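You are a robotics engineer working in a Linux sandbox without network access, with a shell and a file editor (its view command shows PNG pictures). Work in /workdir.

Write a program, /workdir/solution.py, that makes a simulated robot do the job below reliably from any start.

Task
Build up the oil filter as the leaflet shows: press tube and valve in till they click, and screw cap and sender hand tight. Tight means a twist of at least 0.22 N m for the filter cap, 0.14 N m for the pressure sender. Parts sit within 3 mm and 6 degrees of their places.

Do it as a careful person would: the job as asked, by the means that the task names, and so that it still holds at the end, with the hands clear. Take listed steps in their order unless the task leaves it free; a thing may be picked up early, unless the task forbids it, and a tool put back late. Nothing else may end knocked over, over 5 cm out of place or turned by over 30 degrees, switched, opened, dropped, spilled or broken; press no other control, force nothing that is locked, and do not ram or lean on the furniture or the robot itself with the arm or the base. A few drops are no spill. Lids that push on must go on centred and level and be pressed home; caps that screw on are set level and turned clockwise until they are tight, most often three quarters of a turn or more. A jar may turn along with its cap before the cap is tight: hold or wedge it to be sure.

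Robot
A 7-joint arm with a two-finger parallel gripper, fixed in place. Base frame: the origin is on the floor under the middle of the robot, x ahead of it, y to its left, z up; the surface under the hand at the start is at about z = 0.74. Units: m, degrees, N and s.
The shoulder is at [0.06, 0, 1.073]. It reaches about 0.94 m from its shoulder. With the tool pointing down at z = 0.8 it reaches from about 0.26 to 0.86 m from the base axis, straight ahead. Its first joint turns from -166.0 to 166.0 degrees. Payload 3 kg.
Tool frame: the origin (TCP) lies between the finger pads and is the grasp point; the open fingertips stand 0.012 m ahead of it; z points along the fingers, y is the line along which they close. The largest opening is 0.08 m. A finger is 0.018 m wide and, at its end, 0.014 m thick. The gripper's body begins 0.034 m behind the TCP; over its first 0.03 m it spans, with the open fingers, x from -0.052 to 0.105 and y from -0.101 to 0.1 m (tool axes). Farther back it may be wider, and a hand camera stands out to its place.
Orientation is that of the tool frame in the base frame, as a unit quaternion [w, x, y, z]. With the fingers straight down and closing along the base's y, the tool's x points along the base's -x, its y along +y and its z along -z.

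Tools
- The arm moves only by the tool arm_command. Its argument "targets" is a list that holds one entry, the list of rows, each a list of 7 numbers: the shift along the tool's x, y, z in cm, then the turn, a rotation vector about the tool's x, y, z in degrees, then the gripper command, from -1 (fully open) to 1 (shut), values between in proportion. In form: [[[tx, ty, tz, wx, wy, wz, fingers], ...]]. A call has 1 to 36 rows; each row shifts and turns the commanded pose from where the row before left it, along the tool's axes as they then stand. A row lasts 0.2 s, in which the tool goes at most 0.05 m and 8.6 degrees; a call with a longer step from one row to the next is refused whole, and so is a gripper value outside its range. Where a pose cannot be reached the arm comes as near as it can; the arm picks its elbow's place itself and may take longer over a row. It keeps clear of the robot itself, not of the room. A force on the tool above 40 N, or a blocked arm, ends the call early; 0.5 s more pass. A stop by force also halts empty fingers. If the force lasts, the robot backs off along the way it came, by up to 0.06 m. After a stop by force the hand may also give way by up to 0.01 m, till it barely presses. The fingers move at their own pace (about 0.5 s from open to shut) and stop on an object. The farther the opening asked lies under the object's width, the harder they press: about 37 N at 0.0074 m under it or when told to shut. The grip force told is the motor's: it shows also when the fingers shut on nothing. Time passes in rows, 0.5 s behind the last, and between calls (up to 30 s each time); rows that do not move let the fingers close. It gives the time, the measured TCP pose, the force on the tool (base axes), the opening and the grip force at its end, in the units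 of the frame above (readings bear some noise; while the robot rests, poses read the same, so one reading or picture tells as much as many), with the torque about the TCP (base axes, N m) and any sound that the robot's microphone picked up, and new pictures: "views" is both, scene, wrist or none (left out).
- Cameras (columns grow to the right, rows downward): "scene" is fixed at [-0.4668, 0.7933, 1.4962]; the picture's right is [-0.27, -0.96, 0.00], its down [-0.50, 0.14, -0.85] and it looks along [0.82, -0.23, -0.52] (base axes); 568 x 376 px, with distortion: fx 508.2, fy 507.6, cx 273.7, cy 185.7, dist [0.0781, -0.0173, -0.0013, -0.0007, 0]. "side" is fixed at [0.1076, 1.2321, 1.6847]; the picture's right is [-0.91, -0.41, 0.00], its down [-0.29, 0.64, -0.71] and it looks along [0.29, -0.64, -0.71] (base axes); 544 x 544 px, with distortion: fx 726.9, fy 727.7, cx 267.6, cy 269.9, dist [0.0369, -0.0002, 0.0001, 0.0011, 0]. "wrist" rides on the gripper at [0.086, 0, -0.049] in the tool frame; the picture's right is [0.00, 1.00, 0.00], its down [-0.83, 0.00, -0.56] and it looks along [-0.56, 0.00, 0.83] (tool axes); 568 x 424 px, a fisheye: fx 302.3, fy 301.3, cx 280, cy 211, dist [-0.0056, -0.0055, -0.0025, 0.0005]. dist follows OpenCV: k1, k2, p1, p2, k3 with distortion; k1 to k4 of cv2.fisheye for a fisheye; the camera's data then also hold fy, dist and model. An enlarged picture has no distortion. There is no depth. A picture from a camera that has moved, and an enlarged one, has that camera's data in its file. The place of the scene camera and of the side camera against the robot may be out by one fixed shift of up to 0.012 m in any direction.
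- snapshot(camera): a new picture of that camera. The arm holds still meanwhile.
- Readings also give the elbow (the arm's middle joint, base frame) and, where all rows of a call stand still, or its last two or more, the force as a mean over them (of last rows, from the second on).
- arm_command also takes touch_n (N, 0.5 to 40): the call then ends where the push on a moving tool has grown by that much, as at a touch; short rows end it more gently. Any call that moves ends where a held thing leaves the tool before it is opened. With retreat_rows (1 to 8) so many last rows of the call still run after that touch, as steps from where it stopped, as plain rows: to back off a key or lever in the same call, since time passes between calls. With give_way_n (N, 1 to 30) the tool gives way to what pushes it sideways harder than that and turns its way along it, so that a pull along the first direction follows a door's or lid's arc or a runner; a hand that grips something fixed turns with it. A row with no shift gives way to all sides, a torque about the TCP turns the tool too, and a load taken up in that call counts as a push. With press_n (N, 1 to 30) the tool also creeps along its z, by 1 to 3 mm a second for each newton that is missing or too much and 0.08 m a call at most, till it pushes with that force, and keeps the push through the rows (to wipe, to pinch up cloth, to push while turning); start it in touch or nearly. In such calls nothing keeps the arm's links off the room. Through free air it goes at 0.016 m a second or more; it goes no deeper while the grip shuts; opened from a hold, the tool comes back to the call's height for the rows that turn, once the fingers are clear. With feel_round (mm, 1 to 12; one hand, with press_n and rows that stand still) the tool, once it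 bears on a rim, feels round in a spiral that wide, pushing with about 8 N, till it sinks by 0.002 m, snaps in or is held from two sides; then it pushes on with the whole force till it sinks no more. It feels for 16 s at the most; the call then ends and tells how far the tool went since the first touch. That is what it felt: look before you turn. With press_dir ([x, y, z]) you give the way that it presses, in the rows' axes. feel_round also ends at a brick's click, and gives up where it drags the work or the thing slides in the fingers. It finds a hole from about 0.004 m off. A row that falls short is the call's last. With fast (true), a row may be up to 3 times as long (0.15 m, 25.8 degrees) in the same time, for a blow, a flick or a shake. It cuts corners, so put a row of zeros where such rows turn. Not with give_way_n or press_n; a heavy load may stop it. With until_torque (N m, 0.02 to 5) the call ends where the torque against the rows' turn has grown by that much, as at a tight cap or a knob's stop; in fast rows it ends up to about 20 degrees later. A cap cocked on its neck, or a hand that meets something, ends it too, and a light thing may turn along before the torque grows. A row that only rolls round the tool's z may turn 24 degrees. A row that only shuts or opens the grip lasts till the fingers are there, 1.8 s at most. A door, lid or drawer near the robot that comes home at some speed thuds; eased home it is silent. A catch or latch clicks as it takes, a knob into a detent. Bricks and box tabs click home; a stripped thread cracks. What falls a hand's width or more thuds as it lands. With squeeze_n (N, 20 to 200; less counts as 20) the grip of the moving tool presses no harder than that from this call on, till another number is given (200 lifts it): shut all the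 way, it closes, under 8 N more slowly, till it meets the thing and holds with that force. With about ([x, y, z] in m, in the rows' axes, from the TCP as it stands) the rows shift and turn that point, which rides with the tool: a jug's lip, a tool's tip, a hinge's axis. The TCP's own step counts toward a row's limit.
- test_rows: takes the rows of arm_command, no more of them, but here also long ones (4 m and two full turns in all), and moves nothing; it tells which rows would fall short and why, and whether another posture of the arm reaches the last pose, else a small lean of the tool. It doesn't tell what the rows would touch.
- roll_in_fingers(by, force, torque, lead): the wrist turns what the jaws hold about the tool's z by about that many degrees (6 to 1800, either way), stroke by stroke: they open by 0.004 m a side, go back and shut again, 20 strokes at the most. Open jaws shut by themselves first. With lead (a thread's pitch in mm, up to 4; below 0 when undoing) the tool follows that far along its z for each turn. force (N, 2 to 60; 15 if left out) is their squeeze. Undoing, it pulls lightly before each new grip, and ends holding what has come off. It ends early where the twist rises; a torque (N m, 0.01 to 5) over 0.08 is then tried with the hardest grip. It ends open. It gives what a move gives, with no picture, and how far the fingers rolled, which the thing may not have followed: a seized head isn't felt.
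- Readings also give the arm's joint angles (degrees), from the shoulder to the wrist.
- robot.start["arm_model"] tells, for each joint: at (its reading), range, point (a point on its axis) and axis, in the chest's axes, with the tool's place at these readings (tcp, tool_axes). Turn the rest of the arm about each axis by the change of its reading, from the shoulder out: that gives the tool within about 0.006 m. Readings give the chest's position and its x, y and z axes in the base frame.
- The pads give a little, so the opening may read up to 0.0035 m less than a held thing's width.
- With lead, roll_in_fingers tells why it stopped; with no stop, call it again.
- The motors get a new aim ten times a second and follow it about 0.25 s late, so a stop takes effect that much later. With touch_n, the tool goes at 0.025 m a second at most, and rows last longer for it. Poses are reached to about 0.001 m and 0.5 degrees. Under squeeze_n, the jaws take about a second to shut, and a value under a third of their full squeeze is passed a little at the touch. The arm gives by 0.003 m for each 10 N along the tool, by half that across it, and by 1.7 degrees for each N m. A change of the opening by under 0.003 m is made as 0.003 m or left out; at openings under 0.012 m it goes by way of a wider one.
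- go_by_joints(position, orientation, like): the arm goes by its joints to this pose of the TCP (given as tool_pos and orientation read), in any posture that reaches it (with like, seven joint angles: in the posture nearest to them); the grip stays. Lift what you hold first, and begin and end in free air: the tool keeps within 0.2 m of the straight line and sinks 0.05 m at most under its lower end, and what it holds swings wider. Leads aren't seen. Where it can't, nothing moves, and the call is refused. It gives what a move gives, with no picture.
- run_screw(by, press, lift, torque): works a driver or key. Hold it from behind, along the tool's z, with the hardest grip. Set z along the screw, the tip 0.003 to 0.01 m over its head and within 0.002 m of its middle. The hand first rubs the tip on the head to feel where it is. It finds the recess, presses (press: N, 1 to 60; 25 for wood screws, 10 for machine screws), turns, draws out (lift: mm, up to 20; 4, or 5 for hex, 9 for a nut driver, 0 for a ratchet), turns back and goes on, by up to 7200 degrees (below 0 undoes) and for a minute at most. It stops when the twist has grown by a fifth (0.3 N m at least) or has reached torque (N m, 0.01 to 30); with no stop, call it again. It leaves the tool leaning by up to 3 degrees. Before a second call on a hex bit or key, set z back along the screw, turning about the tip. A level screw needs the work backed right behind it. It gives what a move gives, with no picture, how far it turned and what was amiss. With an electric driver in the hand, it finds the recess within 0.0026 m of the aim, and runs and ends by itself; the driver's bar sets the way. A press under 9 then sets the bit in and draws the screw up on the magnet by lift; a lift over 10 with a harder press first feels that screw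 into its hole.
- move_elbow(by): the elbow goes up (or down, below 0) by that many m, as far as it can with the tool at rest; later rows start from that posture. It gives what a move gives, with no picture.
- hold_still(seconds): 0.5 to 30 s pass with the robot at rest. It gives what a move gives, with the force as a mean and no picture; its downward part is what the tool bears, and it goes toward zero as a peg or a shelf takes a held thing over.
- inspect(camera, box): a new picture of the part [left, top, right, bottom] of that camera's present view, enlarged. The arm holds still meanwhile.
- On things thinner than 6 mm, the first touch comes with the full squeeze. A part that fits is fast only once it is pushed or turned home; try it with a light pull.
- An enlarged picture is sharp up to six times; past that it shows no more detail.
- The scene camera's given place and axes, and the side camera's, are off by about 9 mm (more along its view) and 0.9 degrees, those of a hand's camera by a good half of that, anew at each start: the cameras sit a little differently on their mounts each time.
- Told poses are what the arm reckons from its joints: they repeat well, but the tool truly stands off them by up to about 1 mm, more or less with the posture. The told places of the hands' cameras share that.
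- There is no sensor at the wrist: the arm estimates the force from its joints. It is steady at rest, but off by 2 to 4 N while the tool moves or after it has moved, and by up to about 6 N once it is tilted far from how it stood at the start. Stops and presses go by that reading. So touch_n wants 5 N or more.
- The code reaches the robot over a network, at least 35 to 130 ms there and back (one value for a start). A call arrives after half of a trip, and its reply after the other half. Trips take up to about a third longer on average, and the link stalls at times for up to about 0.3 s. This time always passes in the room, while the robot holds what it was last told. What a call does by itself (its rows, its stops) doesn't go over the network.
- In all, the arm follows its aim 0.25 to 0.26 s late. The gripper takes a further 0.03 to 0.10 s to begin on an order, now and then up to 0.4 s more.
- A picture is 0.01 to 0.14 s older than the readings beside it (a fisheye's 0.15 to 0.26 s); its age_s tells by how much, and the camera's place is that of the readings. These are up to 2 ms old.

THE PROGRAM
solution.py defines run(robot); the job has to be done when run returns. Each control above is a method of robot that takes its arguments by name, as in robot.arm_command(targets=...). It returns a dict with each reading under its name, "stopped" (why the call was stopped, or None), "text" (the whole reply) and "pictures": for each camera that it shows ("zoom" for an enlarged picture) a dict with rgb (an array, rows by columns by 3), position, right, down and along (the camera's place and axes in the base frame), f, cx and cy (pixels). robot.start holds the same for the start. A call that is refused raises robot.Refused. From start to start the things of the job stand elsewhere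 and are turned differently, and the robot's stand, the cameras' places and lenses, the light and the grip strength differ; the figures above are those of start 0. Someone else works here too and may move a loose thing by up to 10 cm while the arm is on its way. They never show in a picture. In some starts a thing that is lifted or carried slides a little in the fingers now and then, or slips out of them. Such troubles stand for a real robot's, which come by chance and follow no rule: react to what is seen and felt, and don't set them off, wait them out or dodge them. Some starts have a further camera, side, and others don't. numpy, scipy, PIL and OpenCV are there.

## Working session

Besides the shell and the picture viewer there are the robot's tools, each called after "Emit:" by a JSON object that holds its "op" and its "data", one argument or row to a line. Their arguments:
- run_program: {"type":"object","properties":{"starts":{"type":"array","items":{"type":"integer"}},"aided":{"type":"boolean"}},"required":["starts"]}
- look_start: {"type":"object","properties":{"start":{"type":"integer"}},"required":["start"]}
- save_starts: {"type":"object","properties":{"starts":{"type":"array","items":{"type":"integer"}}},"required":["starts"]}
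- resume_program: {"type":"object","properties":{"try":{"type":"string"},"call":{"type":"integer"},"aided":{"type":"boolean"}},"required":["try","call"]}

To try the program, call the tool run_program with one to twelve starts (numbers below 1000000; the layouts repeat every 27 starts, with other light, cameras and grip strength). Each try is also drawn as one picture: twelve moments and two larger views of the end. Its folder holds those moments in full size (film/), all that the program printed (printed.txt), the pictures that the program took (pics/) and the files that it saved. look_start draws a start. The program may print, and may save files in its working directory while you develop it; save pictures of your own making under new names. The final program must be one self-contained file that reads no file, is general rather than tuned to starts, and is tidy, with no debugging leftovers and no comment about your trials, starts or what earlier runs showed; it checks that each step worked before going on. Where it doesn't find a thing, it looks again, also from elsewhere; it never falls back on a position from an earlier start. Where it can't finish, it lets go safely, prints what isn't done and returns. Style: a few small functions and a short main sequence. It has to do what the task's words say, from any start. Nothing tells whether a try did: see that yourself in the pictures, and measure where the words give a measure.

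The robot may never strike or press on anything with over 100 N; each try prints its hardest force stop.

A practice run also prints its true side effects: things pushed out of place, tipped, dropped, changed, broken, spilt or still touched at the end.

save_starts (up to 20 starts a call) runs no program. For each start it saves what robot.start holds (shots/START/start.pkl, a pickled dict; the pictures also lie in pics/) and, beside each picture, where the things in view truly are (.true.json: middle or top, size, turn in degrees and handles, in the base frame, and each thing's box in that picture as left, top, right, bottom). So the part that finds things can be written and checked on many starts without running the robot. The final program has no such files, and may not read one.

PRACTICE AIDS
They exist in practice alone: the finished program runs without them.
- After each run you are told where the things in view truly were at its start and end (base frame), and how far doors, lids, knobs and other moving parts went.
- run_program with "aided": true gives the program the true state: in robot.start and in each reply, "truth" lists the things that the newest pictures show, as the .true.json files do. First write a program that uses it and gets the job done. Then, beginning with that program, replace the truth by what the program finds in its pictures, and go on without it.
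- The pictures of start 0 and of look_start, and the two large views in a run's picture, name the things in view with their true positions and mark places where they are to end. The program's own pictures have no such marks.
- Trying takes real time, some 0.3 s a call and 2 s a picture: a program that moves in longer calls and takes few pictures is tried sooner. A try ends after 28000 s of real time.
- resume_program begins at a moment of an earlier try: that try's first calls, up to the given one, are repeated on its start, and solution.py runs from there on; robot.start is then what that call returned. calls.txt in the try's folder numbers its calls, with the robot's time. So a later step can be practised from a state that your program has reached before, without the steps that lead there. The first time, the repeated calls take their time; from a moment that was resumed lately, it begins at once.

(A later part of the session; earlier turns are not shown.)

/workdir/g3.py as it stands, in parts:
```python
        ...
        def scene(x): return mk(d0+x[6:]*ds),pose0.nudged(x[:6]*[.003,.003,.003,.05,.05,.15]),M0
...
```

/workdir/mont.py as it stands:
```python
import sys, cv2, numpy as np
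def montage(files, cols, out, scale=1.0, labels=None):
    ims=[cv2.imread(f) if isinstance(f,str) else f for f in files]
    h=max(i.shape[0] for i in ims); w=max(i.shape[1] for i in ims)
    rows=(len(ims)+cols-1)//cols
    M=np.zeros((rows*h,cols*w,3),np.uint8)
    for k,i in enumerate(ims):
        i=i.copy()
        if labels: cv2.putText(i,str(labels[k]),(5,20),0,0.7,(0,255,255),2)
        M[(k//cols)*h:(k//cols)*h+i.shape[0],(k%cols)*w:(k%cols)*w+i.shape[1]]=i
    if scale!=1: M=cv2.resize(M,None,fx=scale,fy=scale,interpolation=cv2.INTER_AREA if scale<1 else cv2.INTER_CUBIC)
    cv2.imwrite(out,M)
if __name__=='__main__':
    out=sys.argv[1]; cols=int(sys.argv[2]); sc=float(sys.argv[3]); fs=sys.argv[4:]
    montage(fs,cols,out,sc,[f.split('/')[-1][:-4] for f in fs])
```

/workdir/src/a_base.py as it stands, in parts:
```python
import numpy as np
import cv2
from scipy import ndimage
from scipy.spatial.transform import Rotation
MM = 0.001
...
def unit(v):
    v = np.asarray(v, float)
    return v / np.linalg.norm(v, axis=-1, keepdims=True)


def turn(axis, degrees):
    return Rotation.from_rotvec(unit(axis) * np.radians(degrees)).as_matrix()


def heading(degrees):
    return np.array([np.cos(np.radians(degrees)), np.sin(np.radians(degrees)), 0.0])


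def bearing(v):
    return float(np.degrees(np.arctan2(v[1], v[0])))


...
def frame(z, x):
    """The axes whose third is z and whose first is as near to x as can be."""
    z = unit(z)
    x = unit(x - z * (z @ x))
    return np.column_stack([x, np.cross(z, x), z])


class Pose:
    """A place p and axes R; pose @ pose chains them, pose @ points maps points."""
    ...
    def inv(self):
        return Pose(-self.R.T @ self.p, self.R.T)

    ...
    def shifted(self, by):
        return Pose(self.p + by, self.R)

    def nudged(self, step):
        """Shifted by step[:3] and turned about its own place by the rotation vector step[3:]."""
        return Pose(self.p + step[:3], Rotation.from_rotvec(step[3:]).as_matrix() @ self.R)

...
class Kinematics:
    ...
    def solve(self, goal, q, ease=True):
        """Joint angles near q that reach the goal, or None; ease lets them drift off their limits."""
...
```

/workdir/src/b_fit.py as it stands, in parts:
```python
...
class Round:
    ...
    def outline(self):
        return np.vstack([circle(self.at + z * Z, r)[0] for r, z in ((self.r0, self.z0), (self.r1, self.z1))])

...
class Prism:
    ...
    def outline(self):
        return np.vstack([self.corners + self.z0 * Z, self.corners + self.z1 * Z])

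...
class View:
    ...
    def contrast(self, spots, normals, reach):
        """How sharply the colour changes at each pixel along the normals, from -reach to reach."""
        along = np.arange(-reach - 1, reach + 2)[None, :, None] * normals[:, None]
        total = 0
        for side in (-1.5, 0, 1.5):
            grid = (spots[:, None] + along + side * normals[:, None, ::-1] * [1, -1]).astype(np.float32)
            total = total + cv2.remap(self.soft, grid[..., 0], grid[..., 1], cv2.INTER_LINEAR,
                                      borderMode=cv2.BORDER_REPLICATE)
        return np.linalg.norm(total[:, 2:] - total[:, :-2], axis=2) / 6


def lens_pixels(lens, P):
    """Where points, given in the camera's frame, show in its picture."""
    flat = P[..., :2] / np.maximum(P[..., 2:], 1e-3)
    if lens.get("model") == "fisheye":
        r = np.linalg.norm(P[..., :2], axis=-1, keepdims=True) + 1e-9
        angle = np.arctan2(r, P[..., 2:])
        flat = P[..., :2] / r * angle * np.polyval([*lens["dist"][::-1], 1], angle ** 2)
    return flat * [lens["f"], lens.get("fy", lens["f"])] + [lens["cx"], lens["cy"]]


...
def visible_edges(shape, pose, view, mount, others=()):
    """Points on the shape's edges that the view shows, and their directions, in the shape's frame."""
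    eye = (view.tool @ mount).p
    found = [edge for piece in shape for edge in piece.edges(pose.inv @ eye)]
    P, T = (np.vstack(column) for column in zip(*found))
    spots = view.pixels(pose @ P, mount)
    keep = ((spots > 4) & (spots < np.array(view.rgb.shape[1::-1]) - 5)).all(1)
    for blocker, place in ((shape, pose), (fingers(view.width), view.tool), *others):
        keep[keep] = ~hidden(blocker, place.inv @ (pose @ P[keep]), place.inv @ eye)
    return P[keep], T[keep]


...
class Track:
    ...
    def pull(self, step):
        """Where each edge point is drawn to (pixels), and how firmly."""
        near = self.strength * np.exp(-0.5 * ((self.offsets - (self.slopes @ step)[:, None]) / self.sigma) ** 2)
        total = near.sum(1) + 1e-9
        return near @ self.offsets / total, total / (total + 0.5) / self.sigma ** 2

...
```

View /workdir/v/a.png

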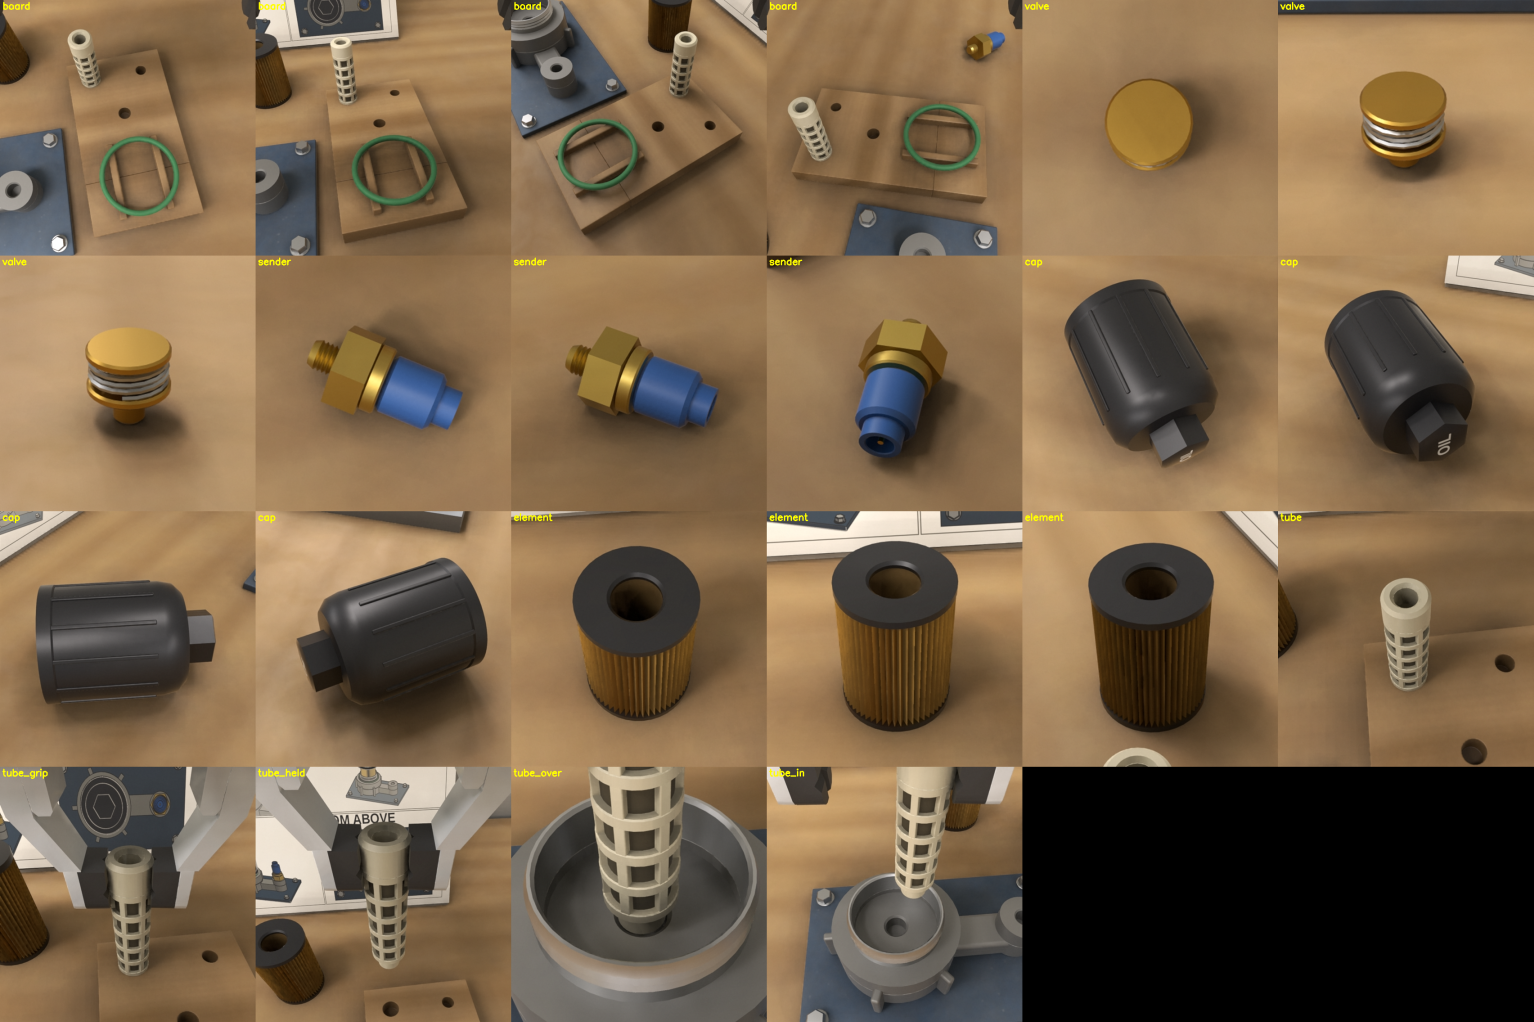

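```bash
cd /workdir && cp -r src src_old && cat > src/b_shapes.py <<'E'


# ---------------------------------------------------------------- shapes (given in mm, kept in m)

class Round:
    """A cone or cylinder about an upright axis. rims names the edges worth seeking:
    0 its foot, 1 its top, s its sides, b the mouth of its bore."""

    def __init__(self, z0, z1, r0, r1=None, bore=0.0, at=(0, 0), rims="", colour=None):
        self.z0, self.z1, self.r0, self.bore = z0 * MM, z1 * MM, r0 * MM, bore * MM
        self.r1 = self.r0 if r1 is None else r1 * MM
        self.at, self.rims, self.colour = np.array([*at, 0]) * MM, rims, colour
        self.outline = np.vstack([circle(self.at + self.z0 * Z, self.r0)[0], circle(self.at + self.z1 * Z, self.r1)[0]])

    def distance(self, P):
        """About how far the points lie outside (below 0: inside)."""
        r, z = np.hypot(P[..., 0] - self.at[0], P[..., 1] - self.at[1]), P[..., 2]
        side = r - np.interp(z, [self.z0, self.z1], [self.r0, self.r1])
        if self.bore:
            side = np.maximum(side, self.bore - r)
        return outside(side, np.maximum(self.z0 - z, z - self.z1))

    def edges(self, eye):
        """Points on the edges as seen from the eye, and the edges' directions there."""
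        circles = {"0": (self.r0, self.z0), "1": (self.r1, self.z1), "b": (self.bore, self.z1)}
        found = [circle(self.at + z * Z, r) for key, (r, z) in circles.items() if key in self.rims]
        to_eye = eye - self.at
        slope = (self.r1 - self.r0) / (self.z1 - self.z0)
        cosine = (self.r0 + slope * (to_eye[2] - self.z0)) / np.hypot(*to_eye[:2])
        if "s" in self.rims and abs(cosine) < 1:
            for sign in (-1, 1):
                out = heading(bearing(to_eye) + sign * np.degrees(np.arccos(cosine)))
                found.append(line(self.at + self.z0 * Z + self.r0 * out, self.at + self.z1 * Z + self.r1 * out))
        return found


class Prism:
    """An upright prism on convex corners that run anticlockwise."""

    def __init__(self, z0, z1, corners, rims="", colour=None):
        self.z0, self.z1, self.rims, self.colour = z0 * MM, z1 * MM, rims, colour
        self.corners = np.c_[np.array(corners) * MM, np.zeros(len(corners))]
        self.normals = unit(np.cross(np.roll(self.corners, -1, 0) - self.corners, Z))
        self.outline = np.vstack([self.corners + self.z0 * Z, self.corners + self.z1 * Z])

    def distance(self, P):
        side = np.max([P @ normal - corner @ normal for corner, normal in zip(self.corners, self.normals)], axis=0)
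        return outside(side, np.maximum(self.z0 - P[..., 2], P[..., 2] - self.z1))

    def edges(self, eye):
        found = []
        for a, b in zip(self.corners, np.roll(self.corners, -1, 0)):
            ends = {"0": (a + self.z0 * Z, b + self.z0 * Z), "1": (a + self.z1 * Z, b + self.z1 * Z),
                    "s": (a + self.z0 * Z, a + self.z1 * Z)}
            found += [line(*ends[key]) for key in self.rims]
        return found


class Hoop:
    """A level ring of round cord that lies on z = 0."""

    def __init__(self, radius, cord, colour):
        self.radius, self.cord, self.colour = radius * MM, cord * MM, colour
        self.outline = Round(0, 2 * cord, radius + cord).outline

    def distance(self, P):
        return np.hypot(np.hypot(P[..., 0], P[..., 1]) - self.radius, P[..., 2] - self.cord) - self.cord

    def edges(self, eye):
        P, T = circle(self.cord * Z, self.radius)
        return [(P + side * self.cord * unit(np.cross(T, eye - P)), T) for side in (-1, 1)]


def outside(side, end):
    return np.hypot(np.maximum(side, 0), np.maximum(end, 0)) + np.minimum(np.maximum(side, end), 0)


def block(x0, x1, y0, y1, z0, z1, **look):
    return Prism(z0, z1, [(x0, y0), (x1, y0), (x1, y1), (x0, y1)], **look)


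def hexagon(z0, z1, across_flats, **look):
    return Prism(z0, z1, [heading(60 * k)[:2] * across_flats / np.sqrt(3) for k in range(6)], **look)


def circle(centre, radius):
    a = np.linspace(0, 2 * np.pi, int(np.clip(radius / MM * 4, 24, 90)), endpoint=False)
    out = np.c_[np.cos(a), np.sin(a), 0 * a]
    return centre + radius * out, np.cross(Z, out)


def line(a, b):
    count = int(np.clip(np.linalg.norm(b - a) / (1.5 * MM), 1, 40))
    share = (np.arange(count)[:, None] + 0.5) / count
    return a + share * (b - a), np.tile(unit(b - a), (count, 1))


def lattice(low, high, step):
    return np.stack(np.meshgrid(*[np.arange(a, b, step) for a, b in zip(low, high)], indexing="ij"), -1)


class Shape:
    """A thing made of such pieces."""

    def __init__(self, *pieces):
        self.pieces = pieces
        self.outline = np.vstack([piece.outline for piece in pieces])
        self.middle = (self.outline.min(0) + self.outline.max(0)) / 2
        self.radius = np.linalg.norm(self.outline - self.middle, axis=1).max()

    def distance(self, P):
        return np.min([piece.distance(P) for piece in self.pieces], axis=0)

    def trace(self, P, rays, steps=16):
        """Follows the rays from the points: where each comes nearest to the shape, and how near."""
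        nearest, gap = P, np.full(len(P), np.inf)
        for _ in range(steps):
            d = self.distance(P)
            nearest, gap = np.where(((d < gap) & (gap > 0))[:, None], P, nearest), np.minimum(d, gap)
            P = P + rays * (np.maximum(d, 0) + 0.5 * MM)[:, None]
        return nearest, gap

    def hides(self, P, eye):
        rays = unit(eye - P)
        return self.trace(P + 0.8 * MM * rays, rays)[1] < -0.05 * MM

    @cached_property
    def skin(self):
        """Points all over the surface."""
        step = max(3 * MM, self.radius / 25)
        P = lattice(self.outline.min(0) - step / 2, self.outline.max(0) + step, step).reshape(-1, 3)
        P = P[np.abs(self.distance(P)) < 0.6 * step]
        for _ in range(2):
            slope = np.column_stack([self.distance(P + e) - self.distance(P - e) for e in np.eye(3) * 1e-4])
            P = P - unit(slope + 1e-12) * self.distance(P)[:, None]
        return np.vstack([P, self.outline])
E
python - <<'E'
s=open('/workdir/src/a_base.py').read()
s=s.replace("import numpy as np\nimport cv2\n","from functools import cached_property, lru_cache\n\nimport cv2\nimport numpy as np\n")
open('/workdir/src/a_base.py','w').write(s)
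E
cat > src/c_models.py <<'E'


# ---------------------------------------------------------------- the things of the job

HOUSING = Shape(block(-61.5, 115, -54.6, 54.6, 0, 6, rims="1", colour="navy"),
                Round(6, 40, 38, bore=25, rims="1", colour="grey"),
                Round(40, 52.3, 27.3, bore=25, rims="1b", colour="grey"),
                Round(6, 34, 25, bore=6.6, rims="b", colour="grey"),
                Round(6, 33.7, 15, bore=5.2, at=(80, 0), rims="1b", colour="grey"),
                block(36, 68, -9, 9, 6, 27, colour="grey"))
BOARD = Shape(block(-40, 118, -45, 45, 0, 16, rims="01s"),
              block(-30, 30, 16.2, 21.6, 16, 24, rims="1"), block(-30, 30, -21.6, -16.2, 16, 24, rims="1"),
              Round(15.9, 16.01, 5.3, at=(58, 0), rims="1"), Round(15.9, 16.01, 4.7, at=(98, -24), rims="1"))
TUBE = Shape(Round(0, 10, 5.5, rims="0s", colour="cream"), Round(10, 60, 8.9, rims="s", colour="cream"),
             Round(60, 72.5, 9, bore=4.5, rims="0s", colour="cream"), Round(72.5, 74, 9, 7.7, bore=4.5, colour="cream"))
ELEMENT = Shape(Round(0, 3, 22.8, bore=10, rims="0", colour="black"), Round(3, 59, 22.4, bore=10, rims="s", colour="brown"),
                Round(59, 62, 22.8, bore=10.5, rims="01s", colour="black"))
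VALVE = Shape(Round(0, 9, 4.2, rims="s", colour="brass"), Round(9, 11, 11, rims="0", colour="brass"),
              Round(11, 19, 10, colour="spring"), Round(19, 21.2, 10.9, rims="01", colour="brass"))
RING = Shape(Hoop(30, 2, colour="green"))
CAP = Shape(Round(0, 8.5, 33.2, bore=28, rims="01s", colour="black"), Round(8.5, 66, 32.3, bore=28, rims="s", colour="black"),
            Round(66, 72, 32.3, 30.5, colour="black"), Round(72, 77, 30.5, 25.8, rims="1", colour="black"),
            hexagon(77, 93, 27, rims="01s", colour="black"))
SENDER = Shape(Round(0, 9.2, 4.4, rims="s", colour="brass"), hexagon(9.2, 20.2, 24, rims="01s", colour="brass"),
               Round(20.2, 25.2, 10.3, rims="1s", colour="brass"), Round(25.2, 42, 9.45, rims="s", colour="blue"),
               Round(42, 49, 6.45, rims="1s", colour="blue"))

PALM = (block(-19, 19, -101, 101, -45, -34), block(-24, 24, -101, 101, -60, -45), block(-32, 32, -101, 101, -105, -60),
        block(-52, -19, -15, 15, -82, -45), block(74, 114, -14, 14, -82, -41), block(30, 55, -8, 8, -105, -75),
        block(55, 80, -8, 8, -92, -60), block(-27, 27, -88, 0, -140, -108), Round(-270, -105, 48))


@lru_cache(maxsize=None)
def fingers(opening):
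    half = opening / 2 / MM
    return Shape(*[block(-9, 9, *sorted([side * (half + a), side * (half + b)]), z0, z1)
                   for side in (-1, 1) for a, b, z0, z1 in ((0, 14, -8, 12), (3, 20, -17, -8), (8, 28, -36, -17))])
E
cat > dev.py <<'E'
import pickle,glob,json,time,os,sys
for f in sorted(glob.glob('src/[a-h]_*.py')): exec(compile(open(f).read(),f,'exec'))
from mont import montage
np.set_printoptions(precision=2,suppress=True,linewidth=170)
exec(open('devlib.py').read())
E
rm src/b_fit.py src/d_parts.py; mv src/c_arm.py src/f_arm.py
python - <<'E'
import pickle,numpy as np,cv2
d=pickle.load(open('/workdir/shots/0/start.pkl','rb'))
print({k:(v if k!='rgb' else v.shape) for k,v in d['pictures']['wrist'].items()})
import json,glob
for f in glob.glob('/workdir/shots/*/pics/*.true.json'):
    for t in json.load(open(f))['things']:
        if t['name'] not in('filter element','sealing ring','centre tube','bypass valve','filter cap','pressure sender') and 'relay' not in t['name']: print(f[15:17],t)
E
```

```text
{'position': array([0.0546, 0.4624, 1.1522]), 'right': array([-0.001 ,  1.    , -0.0012]), 'down': array([0.8282, 0.0014, 0.5604]), 'along': array([ 5.605e-01, -4.000e-04, -8.282e-01]), 'f': 302.3, 'cx': 280.0, 'cy': 211.0, 'fy': 301.3, 'dist': array([-0.0056, -0.0055, -0.0025,  0.0005]), 'model': 'fisheye', 'age_s': 0.179, 'rgb': (424, 568, 3)}
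23 {'name': 'parts board', 'centre': [0.545, -0.268, 0.752], 'size': [0.09, 0.158, 0.024], 'yaw': -107.0, 'tilt': 0, 'foot_top_z': [0.74, 0.764], 'box': [92, 72, 166, 194]}
23 {'name': 'parts board', 'centre': [0.545, -0.268, 0.752], 'size': [0.09, 0.158, 0.024], 'yaw': -107.0, 'tilt': 0, 'foot_top_z': [0.74, 0.764], 'box': [289, 274, 358, 319]}
23 {'name': 'parts board', 'centre': [0.545, -0.268, 0.752], 'size': [0.09, 0.158, 0.024], 'yaw': -107.0, 'tilt': 0, 'foot_top_z': [0.74, 0.764], 'box': [288, 167, 350, 220]}
8/ {'name': 'fuse puller', 'centre': [0.203, 0.831, 0.765], 'size': [0.008, 0.013, 0.042], 'yaw': -45.0, 'tilt': 0, 'foot_top_z': [0.744, 0.786], 'box': [481, 211, 496, 229]}
8/ {'name': 'fuse puller', 'centre': [0.203, 0.831, 0.765], 'size': [0.008, 0.013, 0.042], 'yaw': -45.0, 'tilt': 0, 'foot_top_z': [0.744, 0.786], 'box': [44, 484, 61, 503]}
8/ {'name': 'fuse puller', 'centre': [0.203, 0.831, 0.765], 'size': [0.008, 0.013, 0.042], 'yaw': -45.0, 'tilt': 0, 'foot_top_z': [0.744, 0.786], 'box': [243, 104, 249, 116]}
17 {'name': 'parts board', 'centre': [0.698, 0.341, 0.752], 'size': [0.09, 0.158, 0.024], 'yaw': -50.0, 'tilt': 0, 'foot_top_z': [0.74, 0.764], 'box': [269, 215, 360, 292]}
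17 {'name': 'parts board', 'centre': [0.698, 0.341, 0.752], 'size': [0.09, 0.158, 0.024], 'yaw': -50.0, 'tilt': 0, 'foot_top_z': [0.74, 0.764], 'box': [239, 263, 315, 302]}
17 {'name': 'parts board', 'centre': [0.698, 0.341, 0.752], 'size': [0.09, 0.158, 0.024], 'yaw': -50.0, 'tilt': 0, 'foot_top_z': [0.74, 0.764], 'box': [319, 191, 411, 263]}
26 {'name': 'parts board', 'centre': [0.567, 0.319, 0.752], 'size': [0.09, 0.158, 0.024], 'yaw': -33.0, 'tilt': 0, 'foot_top_z': [0.74, 0.764], 'box': [377, 134, 491, 250]}
26 {'name': 'parts board', 'centre': [0.567, 0.319, 0.752], 'size': [0.09, 0.158, 0.024], 'yaw': -33.0, 'tilt': 0, 'foot_top_z': [0.74, 0.764], 'box': [272, 250, 347, 297]}
26 {'name': 'parts board', 'centre': [0.567, 0.319, 0.752], 'size': [0.09, 0.158, 0.024], 'yaw': -33.0, 'tilt': 0, 'foot_top_z': [0.74, 0.764], 'box': [273, 155, 365, 218]}
9/ {'name': 'parts board', 'centre': [0.627, 0.305, 0.752], 'size': [0.09, 0.158, 0.024], 'yaw': -40.0, 'tilt': 0, 'foot_top_z': [0.74, 0.764], 'box': [250, 212, 367, 300]}
9/ {'name': 'parts board', 'centre': [0.627, 0.305, 0.752], 'size': [0.09, 0.158, 0.024], 'yaw': -40.0, 'tilt': 0, 'foot_top_z': [0.74, 0.764], 'box': [287, 267, 346, 300]}
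9/ {'name': 'parts board', 'centre': [0.627, 0.305, 0.752], 'size': [0.09, 0.158, 0.024], 'yaw': -40.0, 'tilt': 0, 'foot_top_z': [0.74, 0.764], 'box': [296, 157, 361, 208]}
2/ {'name': 'parts board', 'centre': [0.627, 0.438, 0.752], 'size': [0.09, 0.158, 0.024], 'yaw': -46.0, 'tilt': 0, 'foot_top_z': [0.74, 0.764], 'box': [371, 191, 466, 290]}
2/ {'name': 'parts board', 'centre': [0.627, 0.438, 0.752], 'size': [0.09, 0.158, 0.024], 'yaw': -46.0, 'tilt': 0, 'foot_top_z': [0.74, 0.764], 'box': [242, 262, 315, 307]}
2/ {'name': 'parts board', 'centre': [0.627, 0.438, 0.752], 'size': [0.09, 0.158, 0.024], 'yaw': -46.0, 'tilt': 0, 'foot_top_z': [0.74, 0.764], 'box': [250, 169, 339, 225]}
11 {'name': 'fuse puller', 'centre': [0.309, 0.795, 0.765], 'size': [0.008, 0.013, 0.042], 'yaw': -45.0, 'tilt': 0, 'foot_top_z': [0.744, 0.786], 'box': [525, 105, 545, 124]}
11 {'name': 'fuse puller', 'centre': [0.309, 0.795, 0.765], 'size': [0.008, 0.013, 0.042], 'yaw': -45.0, 'tilt': 0, 'foot_top_z': [0.744, 0.786], 'box': [55, 392, 65, 408]}
11 {'name': 'fuse puller', 'centre': [0.309, 0.795, 0.765], 'size': [0.008, 0.013, 0.042], 'yaw': -45.0, 'tilt': 0, 'foot_top_z': [0.744, 0.786]}
13 {'name': 'parts board', 'centre': [0.606, -0.27, 0.752], 'size': [0.09, 0.158, 0.024], 'yaw': -64.0, 'tilt': 0, 'foot_top_z': [0.74, 0.764], 'box': [178, 192, 275, 285]}
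13 {'name': 'parts board', 'centre': [0.606, -0.27, 0.752], 'size': [0.09, 0.158, 0.024], 'yaw': -64.0, 'tilt': 0, 'foot_top_z': [0.74, 0.764], 'box': [284, 258, 349, 285]}
13 {'name': 'parts board', 'centre': [0.606, -0.27, 0.752], 'size': [0.09, 0.158, 0.024], 'yaw': -64.0, 'tilt': 0, 'foot_top_z': [0.74, 0.764], 'box': [288, 153, 363, 184]}
14 {'name': 'parts board', 'centre': [0.571, 0.429, 0.752], 'size': [0.09, 0.158, 0.024], 'yaw': -48.0, 'tilt': 0, 'foot_top_z': [0.74, 0.764], 'box': [330, 160, 440, 277]}
14 {'name': 'parts board', 'centre': [0.571, 0.429, 0.752], 'size': [0.09, 0.158, 0.024], 'yaw': -48.0, 'tilt': 0, 'foot_top_z': [0.74, 0.764], 'box': [309, 383, 435, 494]}
14 {'name': 'parts board', 'centre': [0.571, 0.429, 0.752], 'size': [0.09, 0.158, 0.024], 'yaw': -48.0, 'tilt': 0, 'foot_top_z': [0.74, 0.764], 'box': [279, 175, 346, 217]}
19 {'name': 'parts board', 'centre': [0.59, 0.449, 0.752], 'size': [0.09, 0.158, 0.024], 'yaw': -76.0, 'tilt': 0, 'foot_top_z': [0.74, 0.764], 'box': [379, 161, 439, 259]}
19 {'name': 'parts board', 'centre': [0.59, 0.449, 0.752], 'size': [0.09, 0.158, 0.024], 'yaw': -76.0, 'tilt': 0, 'foot_top_z': [0.74, 0.764], 'box': [241, 259, 307, 312]}
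19 {'name': 'parts board', 'centre': [0.59, 0.449, 0.752], 'size': [0.09, 0.158, 0.024], 'yaw': -76.0, 'tilt': 0, 'foot_top_z': [0.74, 0.764], 'box': [244, 143, 321, 213]}
24 {'name': 'parts board', 'centre': [0.613, 0.311, 0.752], 'size': [0.09, 0.158, 0.024], 'yaw': -25.0, 'tilt': 0, 'foot_top_z': [0.74, 0.764], 'box': [291, 164, 404, 250]}
24 {'name': 'parts board', 'centre': [0.613, 0.311, 0.752], 'size': [0.09, 0.158, 0.024], 'yaw': -25.0, 'tilt': 0, 'foot_top_z': [0.74, 0.764], 'box': [247, 233, 310, 263]}
24 {'name': 'parts board', 'centre': [0.613, 0.311, 0.752], 'size': [0.09, 0.158, 0.024], 'yaw': -25.0, 'tilt': 0, 'foot_top_z': [0.74, 0.764], 'box': [310, 142, 396, 200]}
7/ {'name': 'parts board', 'centre': [0.713, 0.325, 0.752], 'size': [0.09, 0.158, 0.024], 'yaw': -52.0, 'tilt': 0, 'foot_top_z': [0.74, 0.764], 'box': [286, 243, 379, 318]}
7/ {'name': 'parts board', 'centre': [0.713, 0.325, 0.752], 'size': [0.09, 0.158, 0.024], 'yaw': -52.0, 'tilt': 0, 'foot_top_z': [0.74, 0.764], 'box': [231, 274, 303, 310]}
7/ {'name': 'parts board', 'centre': [0.713, 0.325, 0.752], 'size': [0.09, 0.158, 0.024], 'yaw': -52.0, 'tilt': 0, 'foot_top_z': [0.74, 0.764], 'box': [236, 180, 322, 225]}
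22 {'name': 'parts board', 'centre': [0.593, 0.337, 0.752], 'size': [0.09, 0.158, 0.024], 'yaw': -26.0, 'tilt': 0, 'foot_top_z': [0.74, 0.764], 'box': [208, 292, 317, 350]}
22 {'name': 'parts board', 'centre': [0.593, 0.337, 0.752], 'size': [0.09, 0.158, 0.024], 'yaw': -26.0, 'tilt': 0, 'foot_top_z': [0.74, 0.764], 'box': [264, 273, 333, 307]}
22 {'name': 'parts board', 'centre': [0.593, 0.337, 0.752], 'size': [0.09, 0.158, 0.024], 'yaw': -26.0, 'tilt': 0, 'foot_top_z': [0.74, 0.764], 'box': [217, 163, 283, 197]}
20 {'name': 'parts board', 'centre': [0.572, -0.196, 0.752], 'size': [0.09, 0.158, 0.024], 'yaw': -119.0, 'tilt': 0, 'foot_top_z': [0.74, 0.764], 'box': [132, 145, 231, 270]}
20 {'name': 'parts board', 'centre': [0.572, -0.196, 0.752], 'size': [0.09, 0.158, 0.024], 'yaw': -119.0, 'tilt': 0, 'foot_top_z': [0.74, 0.764], 'box': [204, 229, 301, 289]}
20 {'name': 'parts board', 'centre': [0.572, -0.196, 0.752], 'size': [0.09, 0.158, 0.024], 'yaw': -119.0, 'tilt': 0, 'foot_top_z': [0.74, 0.764], 'box': [320, 178, 375, 228]}
16 {'name': 'parts board', 'centre': [0.661, 0.275, 0.752], 'size': [0.09, 0.158, 0.024], 'yaw': -60.0, 'tilt': 0, 'foot_top_z': [0.74, 0.764], 'box': [339, 185, 417, 275]}
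16 {'name': 'parts board', 'centre': [0.661, 0.275, 0.752], 'size': [0.09, 0.158, 0.024], 'yaw': -60.0, 'tilt': 0, 'foot_top_z': [0.74, 0.764], 'box': [238, 250, 307, 290]}
16 {'name': 'parts board', 'centre': [0.661, 0.275, 0.752], 'size': [0.09, 0.158, 0.024], 'yaw': -60.0, 'tilt': 0, 'foot_top_z': [0.74, 0.764], 'box': [241, 139, 312, 187]}
4/ {'name': 'parts board', 'centre': [0.569, -0.276, 0.752], 'size': [0.09, 0.158, 0.024], 'yaw': -83.0, 'tilt': 0, 'foot_top_z': [0.74, 0.764], 'box': [141, 191, 234, 292]}
4/ {'name': 'parts board', 'centre': [0.569, -0.276, 0.752], 'size': [0.09, 0.158, 0.024], 'yaw': -83.0, 'tilt': 0, 'foot_top_z': [0.74, 0.764], 'box': [156, 186, 262, 250]}
4/ {'name': 'parts board', 'centre': [0.569, -0.276, 0.752], 'size': [0.09, 0.158, 0.024], 'yaw': -83.0, 'tilt': 0, 'foot_top_z': [0.74, 0.764], 'box': [303, 194, 373, 238]}
```

```bash
cd /workdir && cat > src/d_view.py <<'E'


# ---------------------------------------------------------------- pictures

CAMERA = Pose([0.086, 0, -0.049], frame(np.array([-0.5617, 0, 0.8273]), Y))

# Colours against that of the table, as logarithms: brightness, red over green, green over blue; then their spreads.
COLOURS = {"wood": (-0.1, 0.0, 0.0, 0.3, 0.05, 0.06), "white": (0.5, -0.2, -0.28, 0.2, 0.05, 0.07),
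           "grey": (-0.25, -0.23, -0.3, 0.35, 0.06, 0.08), "black": (-0.9, -0.22, -0.3, 0.3, 0.08, 0.1),
           "navy": (-0.45, -0.42, -0.52, 0.25, 0.07, 0.08), "blue": (-0.2, -0.65, -0.8, 0.35, 0.15, 0.15),
           "green": (-0.2, -0.55, 0.0, 0.25, 0.2, 0.1), "cream": (0.15, -0.17, -0.15, 0.3, 0.05, 0.07),
           "brass": (-0.2, -0.02, 0.35, 0.35, 0.07, 0.17), "brown": (-0.8, 0.08, 0.3, 0.35, 0.08, 0.2),
           "spring": (-0.2, -0.1, 0.0, 0.35, 0.08, 0.2)}


def tones(rgb):
    r, g, b = np.moveaxis(np.log(np.float32(rgb) + 10), -1, 0)
    return np.stack([(r + g + b) / 3, r - g, g - b], -1)


def lens_pixels(lens, P):
    """Where points, given in the camera's frame, show in its picture."""
    if lens.get("model") == "fisheye":
        r = np.hypot(P[..., :1], P[..., 1:2]) + 1e-9
        angle = np.arctan2(r, P[..., 2:])
        flat = P[..., :2] * (angle * np.polyval([*lens["dist"][::-1], 1], angle ** 2) / r)
    else:
        flat = P[..., :2] / np.maximum(P[..., 2:], 1e-3)
    return flat * [lens["f"], lens.get("fy", lens["f"])] + [lens["cx"], lens["cy"]]


class View:
    """A picture of the hand's camera, with the hand's pose and opening, the camera's mount and the table's tones."""

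    def __init__(self, picture, tool_pos, opening, mount, table):
        self.lens, self.rgb, self.opening, self.table = picture, picture["rgb"], opening, table
        axes = np.column_stack([picture[key] for key in ("right", "down", "along")])
        self.tool = Pose(tool_pos, Rotation.from_matrix(axes).as_matrix() @ CAMERA.R.T)
        self.camera = self.tool @ mount

    def pixels(self, P, mount=None):
        return lens_pixels(self.lens, (self.camera if mount is None else self.tool @ mount).inv @ P)

    def cover(self, things, margin):
        """The mask of the pixels that these shapes take up in these poses."""
        mask = np.zeros(self.rgb.shape[:2], np.uint8)
        for shape, pose in things:
            for piece in shape.pieces:
                corners = pose @ piece.outline
                spots = self.pixels(np.vstack([corners, (corners[:, None] + corners[:8]).reshape(-1, 3) / 2]))
                cv2.fillConvexPoly(mask, cv2.convexHull(np.int32(spots.clip(-1e4, 1e4))), 1)
        return cv2.dilate(mask, np.ones((2 * margin + 1,) * 2)) > 0

    @cached_property
    def colours(self):
        """How likely each pixel is of each of the COLOURS; all 0 where the hand is in the way, and on the border."""
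        means, spreads = np.float32(list(COLOURS.values())).reshape(-1, 2, 3).transpose(1, 0, 2)
        own = tones(cv2.GaussianBlur(self.rgb, (0, 0), 0.7)) - self.table
        likely = (1 + (((own[:, :, None] - means) / spreads) ** 2).sum(-1) / 8) ** -5.5 / spreads.prod(1)
        likely /= likely.sum(-1, keepdims=True)
        likely[self.cover([(fingers(self.opening), self.tool), (Shape(PALM[0]), self.tool)], 6)] = 0
        likely[(self.rgb.max(-1) < 6)] = 0
        likely[[0, -1]] = likely[:, [0, -1]] = 0
        return likely

    def spots(self, P):
        """The rows and columns of the points' pixels."""
        u, v = np.moveaxis(self.pixels(P) + 0.5, -1, 0).astype(int)
        return v.clip(0, self.rgb.shape[0] - 1), u.clip(0, self.rgb.shape[1] - 1)

    @cached_property
    def soft(self):
        return cv2.GaussianBlur(np.log(np.float32(self.rgb) + 25), (0, 0), 0.9)

    def contrast(self, spots, normals, reach):
        """How sharply the colour changes at each pixel along the normals, from -reach to reach."""
        along = np.arange(-reach - 1, reach + 2)[None, :, None] * normals[:, None]
        total = 0
        for side in (-1.5, 0, 1.5):
            grid = np.float32(spots[:, None] + along + side * normals[:, None, ::-1] * [1, -1])
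            total += cv2.remap(self.soft, grid[..., 0], grid[..., 1], cv2.INTER_LINEAR, borderMode=cv2.BORDER_REPLICATE)
        return np.linalg.norm(total[:, 2:] - total[:, :-2], axis=2) / 6


# ---------------------------------------------------------------- fitting a shape to edges

def visible_edges(shape, pose, view, mount, others):
    """Points on the shape's edges that the view shows, and their directions, in the shape's frame."""
    eye = (view.tool @ mount).p
    found = [edge for piece in shape.pieces for edge in piece.edges(pose.inv @ eye)]
    P, T = (np.vstack(column) for column in zip(*found))
    spots = view.pixels(pose @ P, mount)
    keep = ((spots > 4) & (spots < np.array(view.rgb.shape[1::-1]) - 5)).all(1)
    for blocker, place in ((shape, pose), (fingers(view.opening), view.tool), *others):
        keep[keep] = ~blocker.hides(place.inv @ (pose @ P[keep]), place.inv @ eye)
    return P[keep], T[keep]


class Track:
    """The contrast across a shape's edges in one view, and how the edges move with the parameters."""

    def __init__(self, shape, scene, x, view, spread, others):
        pose, mount = scene(x)
        P, T = visible_edges(shape, pose, view, mount, others)
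        self.slopes = np.zeros((len(P), len(x)))
        if not len(P):
            return
        spots = view.pixels(pose @ P, mount)
        normals = unit(view.pixels(pose @ (P + 1e-4 * T), mount) - spots)[:, ::-1] * [1, -1]
        for k, dx in enumerate(np.eye(len(x)) * 1e-3):
            moved, remounted = scene(x + dx)
            self.slopes[:, k] = ((view.pixels(moved @ P, remounted) - spots) * normals).sum(1) * 1e3
        self.sigma = max(1.0, spread * view.lens["f"] / np.linalg.norm(view.camera.p - pose @ shape.middle))
        reach = int(3 * self.sigma + 3)
        self.offsets = np.arange(-reach, reach + 1)
        contrast = view.contrast(spots, normals, reach)
        peaks = ndimage.maximum_filter1d(contrast, 5, axis=1)
        self.strength = (contrast / (peaks + 1e-6)) ** 6 * peaks ** 2 / (peaks ** 2 + 0.04 ** 2)

    def pull(self, step):
        """Where each edge point is drawn to (pixels), and how firmly."""
        near = self.strength * np.exp(-0.5 * ((self.offsets - (self.slopes @ step)[:, None]) / self.sigma) ** 2)
        total = near.sum(1) + 1e-9
        return near @ self.offsets / total, total / (total + 0.5) / self.sigma ** 2

    def found(self, step):
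        near = np.abs(self.offsets - (self.slopes @ step)[:, None]) < 1.6
        return (self.strength * near).max(1) > 0.3


def align(shape, scene, size, views, spread, others=(), rounds=6):
    """Moves a shape's edges onto those of the pictures.

    scene(x) gives the shape's pose and the camera's mount for `size` parameters x, which are 0 at the first guess
    and about 1 at the most; spread (m) is how far the edges may be off at first. Others may hide the shape.
    Returns the pose, the mount and the share of the edges that were found.
    """
    x, score = np.zeros(size), 0.0
    for blur in np.geomspace(spread, 0.25 * MM, rounds):
        tracks = [Track(shape, scene, x, view, blur, others) for view in views]
        tracks = [track for track in tracks if len(track.slopes)]
        if not tracks:
            return *scene(x), 0.0
        step = np.zeros(size)
        for _ in range(6):
            A, b = np.eye(size) * 0.5, -0.5 * x
            for track in tracks:
                aim, weight = track.pull(step)
                A = A + track.slopes.T @ (track.slopes * weight[:, None])
                b = b + track.slopes.T @ (aim * weight)
            step = np.linalg.solve(A, b)
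        x = x + step
        score = np.concatenate([track.found(step) for track in tracks]).mean()
    return *scene(x), score


# ---------------------------------------------------------------- seeking a shape by its colours

def template(shape, pose, eye, count):
    """About so many points that the eye sees on the shape and just beside it: the points, the colours of the
    pieces there, and whether they are on it."""
    sight = Pose(eye, frame(pose @ shape.middle - eye, X))
    outline = sight.inv @ (pose @ shape.outline)
    flat, margin = outline[:, :2] / outline[:, 2:], 3 * MM + shape.radius / 8
    low, high = flat.min(0) - margin / outline[:, 2].min(), flat.max(0) + margin / outline[:, 2].min()
    flat = lattice(low, high, np.sqrt((high - low).prod() / 500)).reshape(-1, 2)
    P = (pose.inv @ sight) @ (np.c_[flat, np.ones(len(flat))] * outline[:, 2].min())
    P, gap = shape.trace(P, unit(P - pose.inv @ eye))
    chosen = np.flatnonzero((gap < 0) | (gap > 2 * MM) & (gap < 2 * MM + margin))
    chosen = chosen[np.argsort(np.arange(len(chosen)) * 0.618034 % 1)[:count]]
    colours = np.array([list(COLOURS).index(piece.colour) for piece in shape.pieces])
    nearest = np.argmin([piece.distance(P[chosen]) for piece in shape.pieces], axis=0)
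    return pose @ P[chosen], colours[nearest], gap[chosen] < 0


def likeness(shape, pose, shifts, views, count):
    """How well the views' colours suit the shape in this pose with each of the shifts: 1 at the best."""
    suits, seen = np.zeros((2, len(shifts))), np.zeros((2, len(shifts)))
    for view in views:
        P, colours, on = template(shape, pose, view.camera.p, count)
        rows, columns = view.spots(shifts[:, None] + P)
        sides = np.float32([on, ~on]) / np.maximum([[on.sum()], [(~on).sum()]], 1)
        suits += sides @ view.colours[rows, columns, colours].T
        seen += sides @ (view.colours[rows, columns, 0] > 0).T
    on, beside = suits / np.maximum(seen, 0.5 * len(views))
    return on - beside


def scan(shape, rest, yaws, cells, views, best=3):
    """The likeliest poses of a shape that rests like this on one of the cells, with their likeness."""
    def search(cells, yaws, count):
        middle = cells.mean(0)
        poses = [Pose(middle, turn(Z, yaw)) @ rest for yaw in yaws]
        scores = np.array([likeness(shape, pose, cells - middle, views, count) for pose in poses])
        return scores.max(0), lambda i: poses[scores[:, i].argmax()].shifted(cells[i] - middle)

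    own = sorted({list(COLOURS).index(piece.colour) for piece in shape.pieces})
    probes = rest @ shape.skin[::len(shape.skin) // 12] * 0.8
    hints = sum(view.colours[..., own].sum(-1)[view.spots(cells[:, None] + probes)].mean(1) for view in views)
    cells = cells[np.argsort(-hints)[:3000]]
    scores, found = search(cells, yaws[::2], 60)[0], []
    around = lattice([-4, -4, 0], [4.1, 4.1, 1], 1).reshape(-1, 3) * (1.5 * MM + shape.radius / 50)
    for _ in range(best):
        peak = cells[scores.argmax()]
        near, pose_at = search(peak + around, yaws, 200)
        found.append((near.max(), pose_at(near.argmax())))
        scores[np.linalg.norm(cells - peak, axis=1) < 0.7 * shape.radius] = -1
    return sorted(found, key=lambda entry: -entry[0])
E
cat > devlib.py <<'E'
def table_of(rgb):
    t=tones(rgb).reshape(-1,3); return np.median(t[t[:,1]+t[:,2]>0.35],axis=0)
def draw(view,items,mount=None,scale=2,im=None,col=(0,0,255),others=()):
    if mount is None: mount=view.tool.inv@view.camera
    if im is None: im=cv2.resize(view.rgb[...,::-1],None,fx=scale,fy=scale,interpolation=cv2.INTER_CUBIC)
    for shape,pose in items:
        P,T=visible_edges(shape,pose,view,mount,others)
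        for u in view.pixels(pose@P,mount):
            cv2.circle(im,tuple(int(round(c*8)) for c in (u+0.5)*scale-0.5),6,col,-1,cv2.LINE_AA,3)
    return im
def flip(im): return im[::-1,::-1].copy()
def startview(s):
    d=pickle.load(open(f'shots/{s}/start.pkl','rb')); p=d['pictures']['wrist']
    return View(p,d['tool_pos'],0.08,CAMERA,table_of(p['rgb']))
PAL=dict(wood=(90,130,170),white=(255,255,255),grey=(130,130,130),black=(20,20,20),navy=(130,50,0),blue=(255,150,0),green=(0,255,0),cream=(255,150,255),brass=(0,230,255),brown=(0,0,200),spring=(200,255,200))
def classes(v): return np.uint8(v.colours@np.array([PAL[k] for k in COLOURS]))
def truths(s):
    th={}
    for f in glob.glob(f'shots/{s%27}/pics/*.true.json'):
        for t in json.load(open(f))['things']: th[t['name']]=t
    return th
def backproject(view,uv,z):
    from scipy.optimize import least_squares
    c=view.camera; g=c.p+c.z*(z-c.p[2])/c.z[2]
    r=least_squares(lambda x:view.pixels(np.r_[x,z])-uv,g[:2]); return np.r_[r.x,z]
H0=Pose([0.44139,0.49112,0.73955],turn(Z,-44.44))
M0=CAMERA.nudged(np.array([-4.38,-3.92,1.86,-3.41,4.92,-7.43])*MM)
E
cat > p1.py <<'E'
exec(open('dev.py').read())
ims=[]
cells=lattice([0,-0.6,0.74],[0.95,0.95,0.741],0.008).reshape(-1,3)
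rest=Pose(-HOUSING.middle*[1,1,0])
for s in range(27):
    v=startview(s); t=time.time()
    f=scan(HOUSING,rest,np.arange(0,360,10),cells,[v],2)
    print(s,v.table,[(round(a,2),p.p.round(3)[:2].tolist(),round(bearing(p.R[:,0]))) for a,p in f],round(time.time()-t,1))
    if s<6: ims+= [flip(draw(v,[(HOUSING,f[0][1])],scale=1)),flip(classes(v))]
montage(ims,4,'v/a.png',0.75)
E
python p1.py
```

```text
0 [4.77 0.22 0.33] [(np.float64(0.55), [0.442, 0.496], -50), (np.float64(0.26), [0.156, 0.741], 40)] 1.3
1 [4.82 0.17 0.28] [(np.float64(0.45), [0.476, 0.456], -40), (np.float64(0.27), [0.204, 0.685], 40)] 0.9
2 [4.67 0.19 0.29] [(np.float64(0.55), [0.442, 0.569], -50), (np.float64(0.31), [0.33, 0.066], -130)] 1.1
3 [4.8  0.2  0.29] [(np.float64(0.48), [0.519, 0.487], -50), (np.float64(0.32), [0.236, 0.759], 20)] 1.3
4 [4.61 0.23 0.33] [(np.float64(0.37), [0.614, -0.023], 80), (np.float64(0.23), [0.638, 0.38], 150)] 1.3
5 [4.7  0.21 0.35] [(np.float64(0.32), [0.406, -0.191], -60), (np.float64(0.3), [0.269, 0.7], 40)] 1.2
6 [4.8  0.25 0.38] [(np.float64(0.49), [0.404, 0.59], -40), (np.float64(0.26), [0.13, 0.841], 30)] 0.8
7 [4.58 0.21 0.31] [(np.float64(0.52), [0.512, 0.494], -40), (np.float64(0.24), [0.299, 0.116], 130)] 0.9
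8 [4.9  0.2  0.31] [(np.float64(0.49), [0.404, 0.528], -40), (np.float64(0.23), [0.138, 0.769], 30)] 0.9
9 [4.68 0.17 0.28] [(np.float64(0.51), [0.447, 0.496], -50), (np.float64(0.32), [0.222, -0.059], -100)] 0.9
10 [4.7  0.22 0.33] [(np.float64(0.54), [0.514, 0.564], -50), (np.float64(0.25), [0.179, 0.187], 130)] 0.8
11 [4.6  0.26 0.35] [(np.float64(0.55), [0.511, 0.488], -50), (np.float64(0.21), [0.181, 0.755], 110)] 0.9
12 [4.89 0.21 0.35] [(np.float64(0.53), [0.45, 0.484], -40), (np.float64(0.21), [0.17, 0.721], 30)] 0.8
13 [4.64 0.22 0.35] [(np.float64(0.48), [0.605, -0.013], -90), (np.float64(0.24), [0.876, 0.453], 40)] 0.8
14 [4.6  0.24 0.36] [(np.float64(0.5), [0.41, 0.588], -50), (np.float64(0.31), [0.311, 0.101], 120)] 0.9
15 [4.69 0.15 0.32] [(np.float64(0.55), [0.455, 0.56], -40), (np.float64(0.31), [0.035, 0.293], 160)] 0.8
16 [4.63 0.24 0.36] [(np.float64(0.51), [0.508, 0.413], -40), (np.float64(0.32), [0.322, -0.086], 120)] 0.8
17 [4.63 0.18 0.35] [(np.float64(0.54), [0.548, 0.449], -40), (np.float64(0.29), [0.271, 0.691], -170)] 0.8
18 [4.73 0.27 0.38] [(np.float64(0.37), [0.489, 0.52], 90), (np.float64(0.3), [0.389, -0.213], -130)] 1.0
19 [4.8  0.2  0.37] [(np.float64(0.45), [0.41, 0.608], -50), (np.float64(0.3), [0.301, 0.058], -120)] 0.8
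20 [4.52 0.23 0.36] [(np.float64(0.53), [0.608, 0.03], -90), (np.float64(0.3), [0.62, 0.024], 70)] 0.9
21 [4.77 0.19 0.36] [(np.float64(0.46), [0.468, 0.516], -30), (np.float64(0.32), [0.223, -0.102], -70)] 1.0
22 [4.71 0.21 0.32] [(np.float64(0.56), [0.412, 0.517], -40), (np.float64(0.23), [0.494, 0.415], 120)] 0.9
23 [4.72 0.25 0.34] [(np.float64(0.51), [0.604, -0.014], -90), (np.float64(0.27), [0.644, 0.574], -110)] 0.8
24 [4.81 0.2  0.36] [(np.float64(0.52), [0.442, 0.492], -50), (np.float64(0.33), [0.318, 0.012], 130)] 0.8
25 [4.89 0.21 0.33] [(np.float64(0.49), [0.403, 0.592], -40), (np.float64(0.21), [0.12, 0.829], 20)] 0.9
26 [4.57 0.16 0.28] [(np.float64(0.52), [0.442, 0.489], -50), (np.float64(0.28), [0.658, 0.593], 60)] 1.0
```

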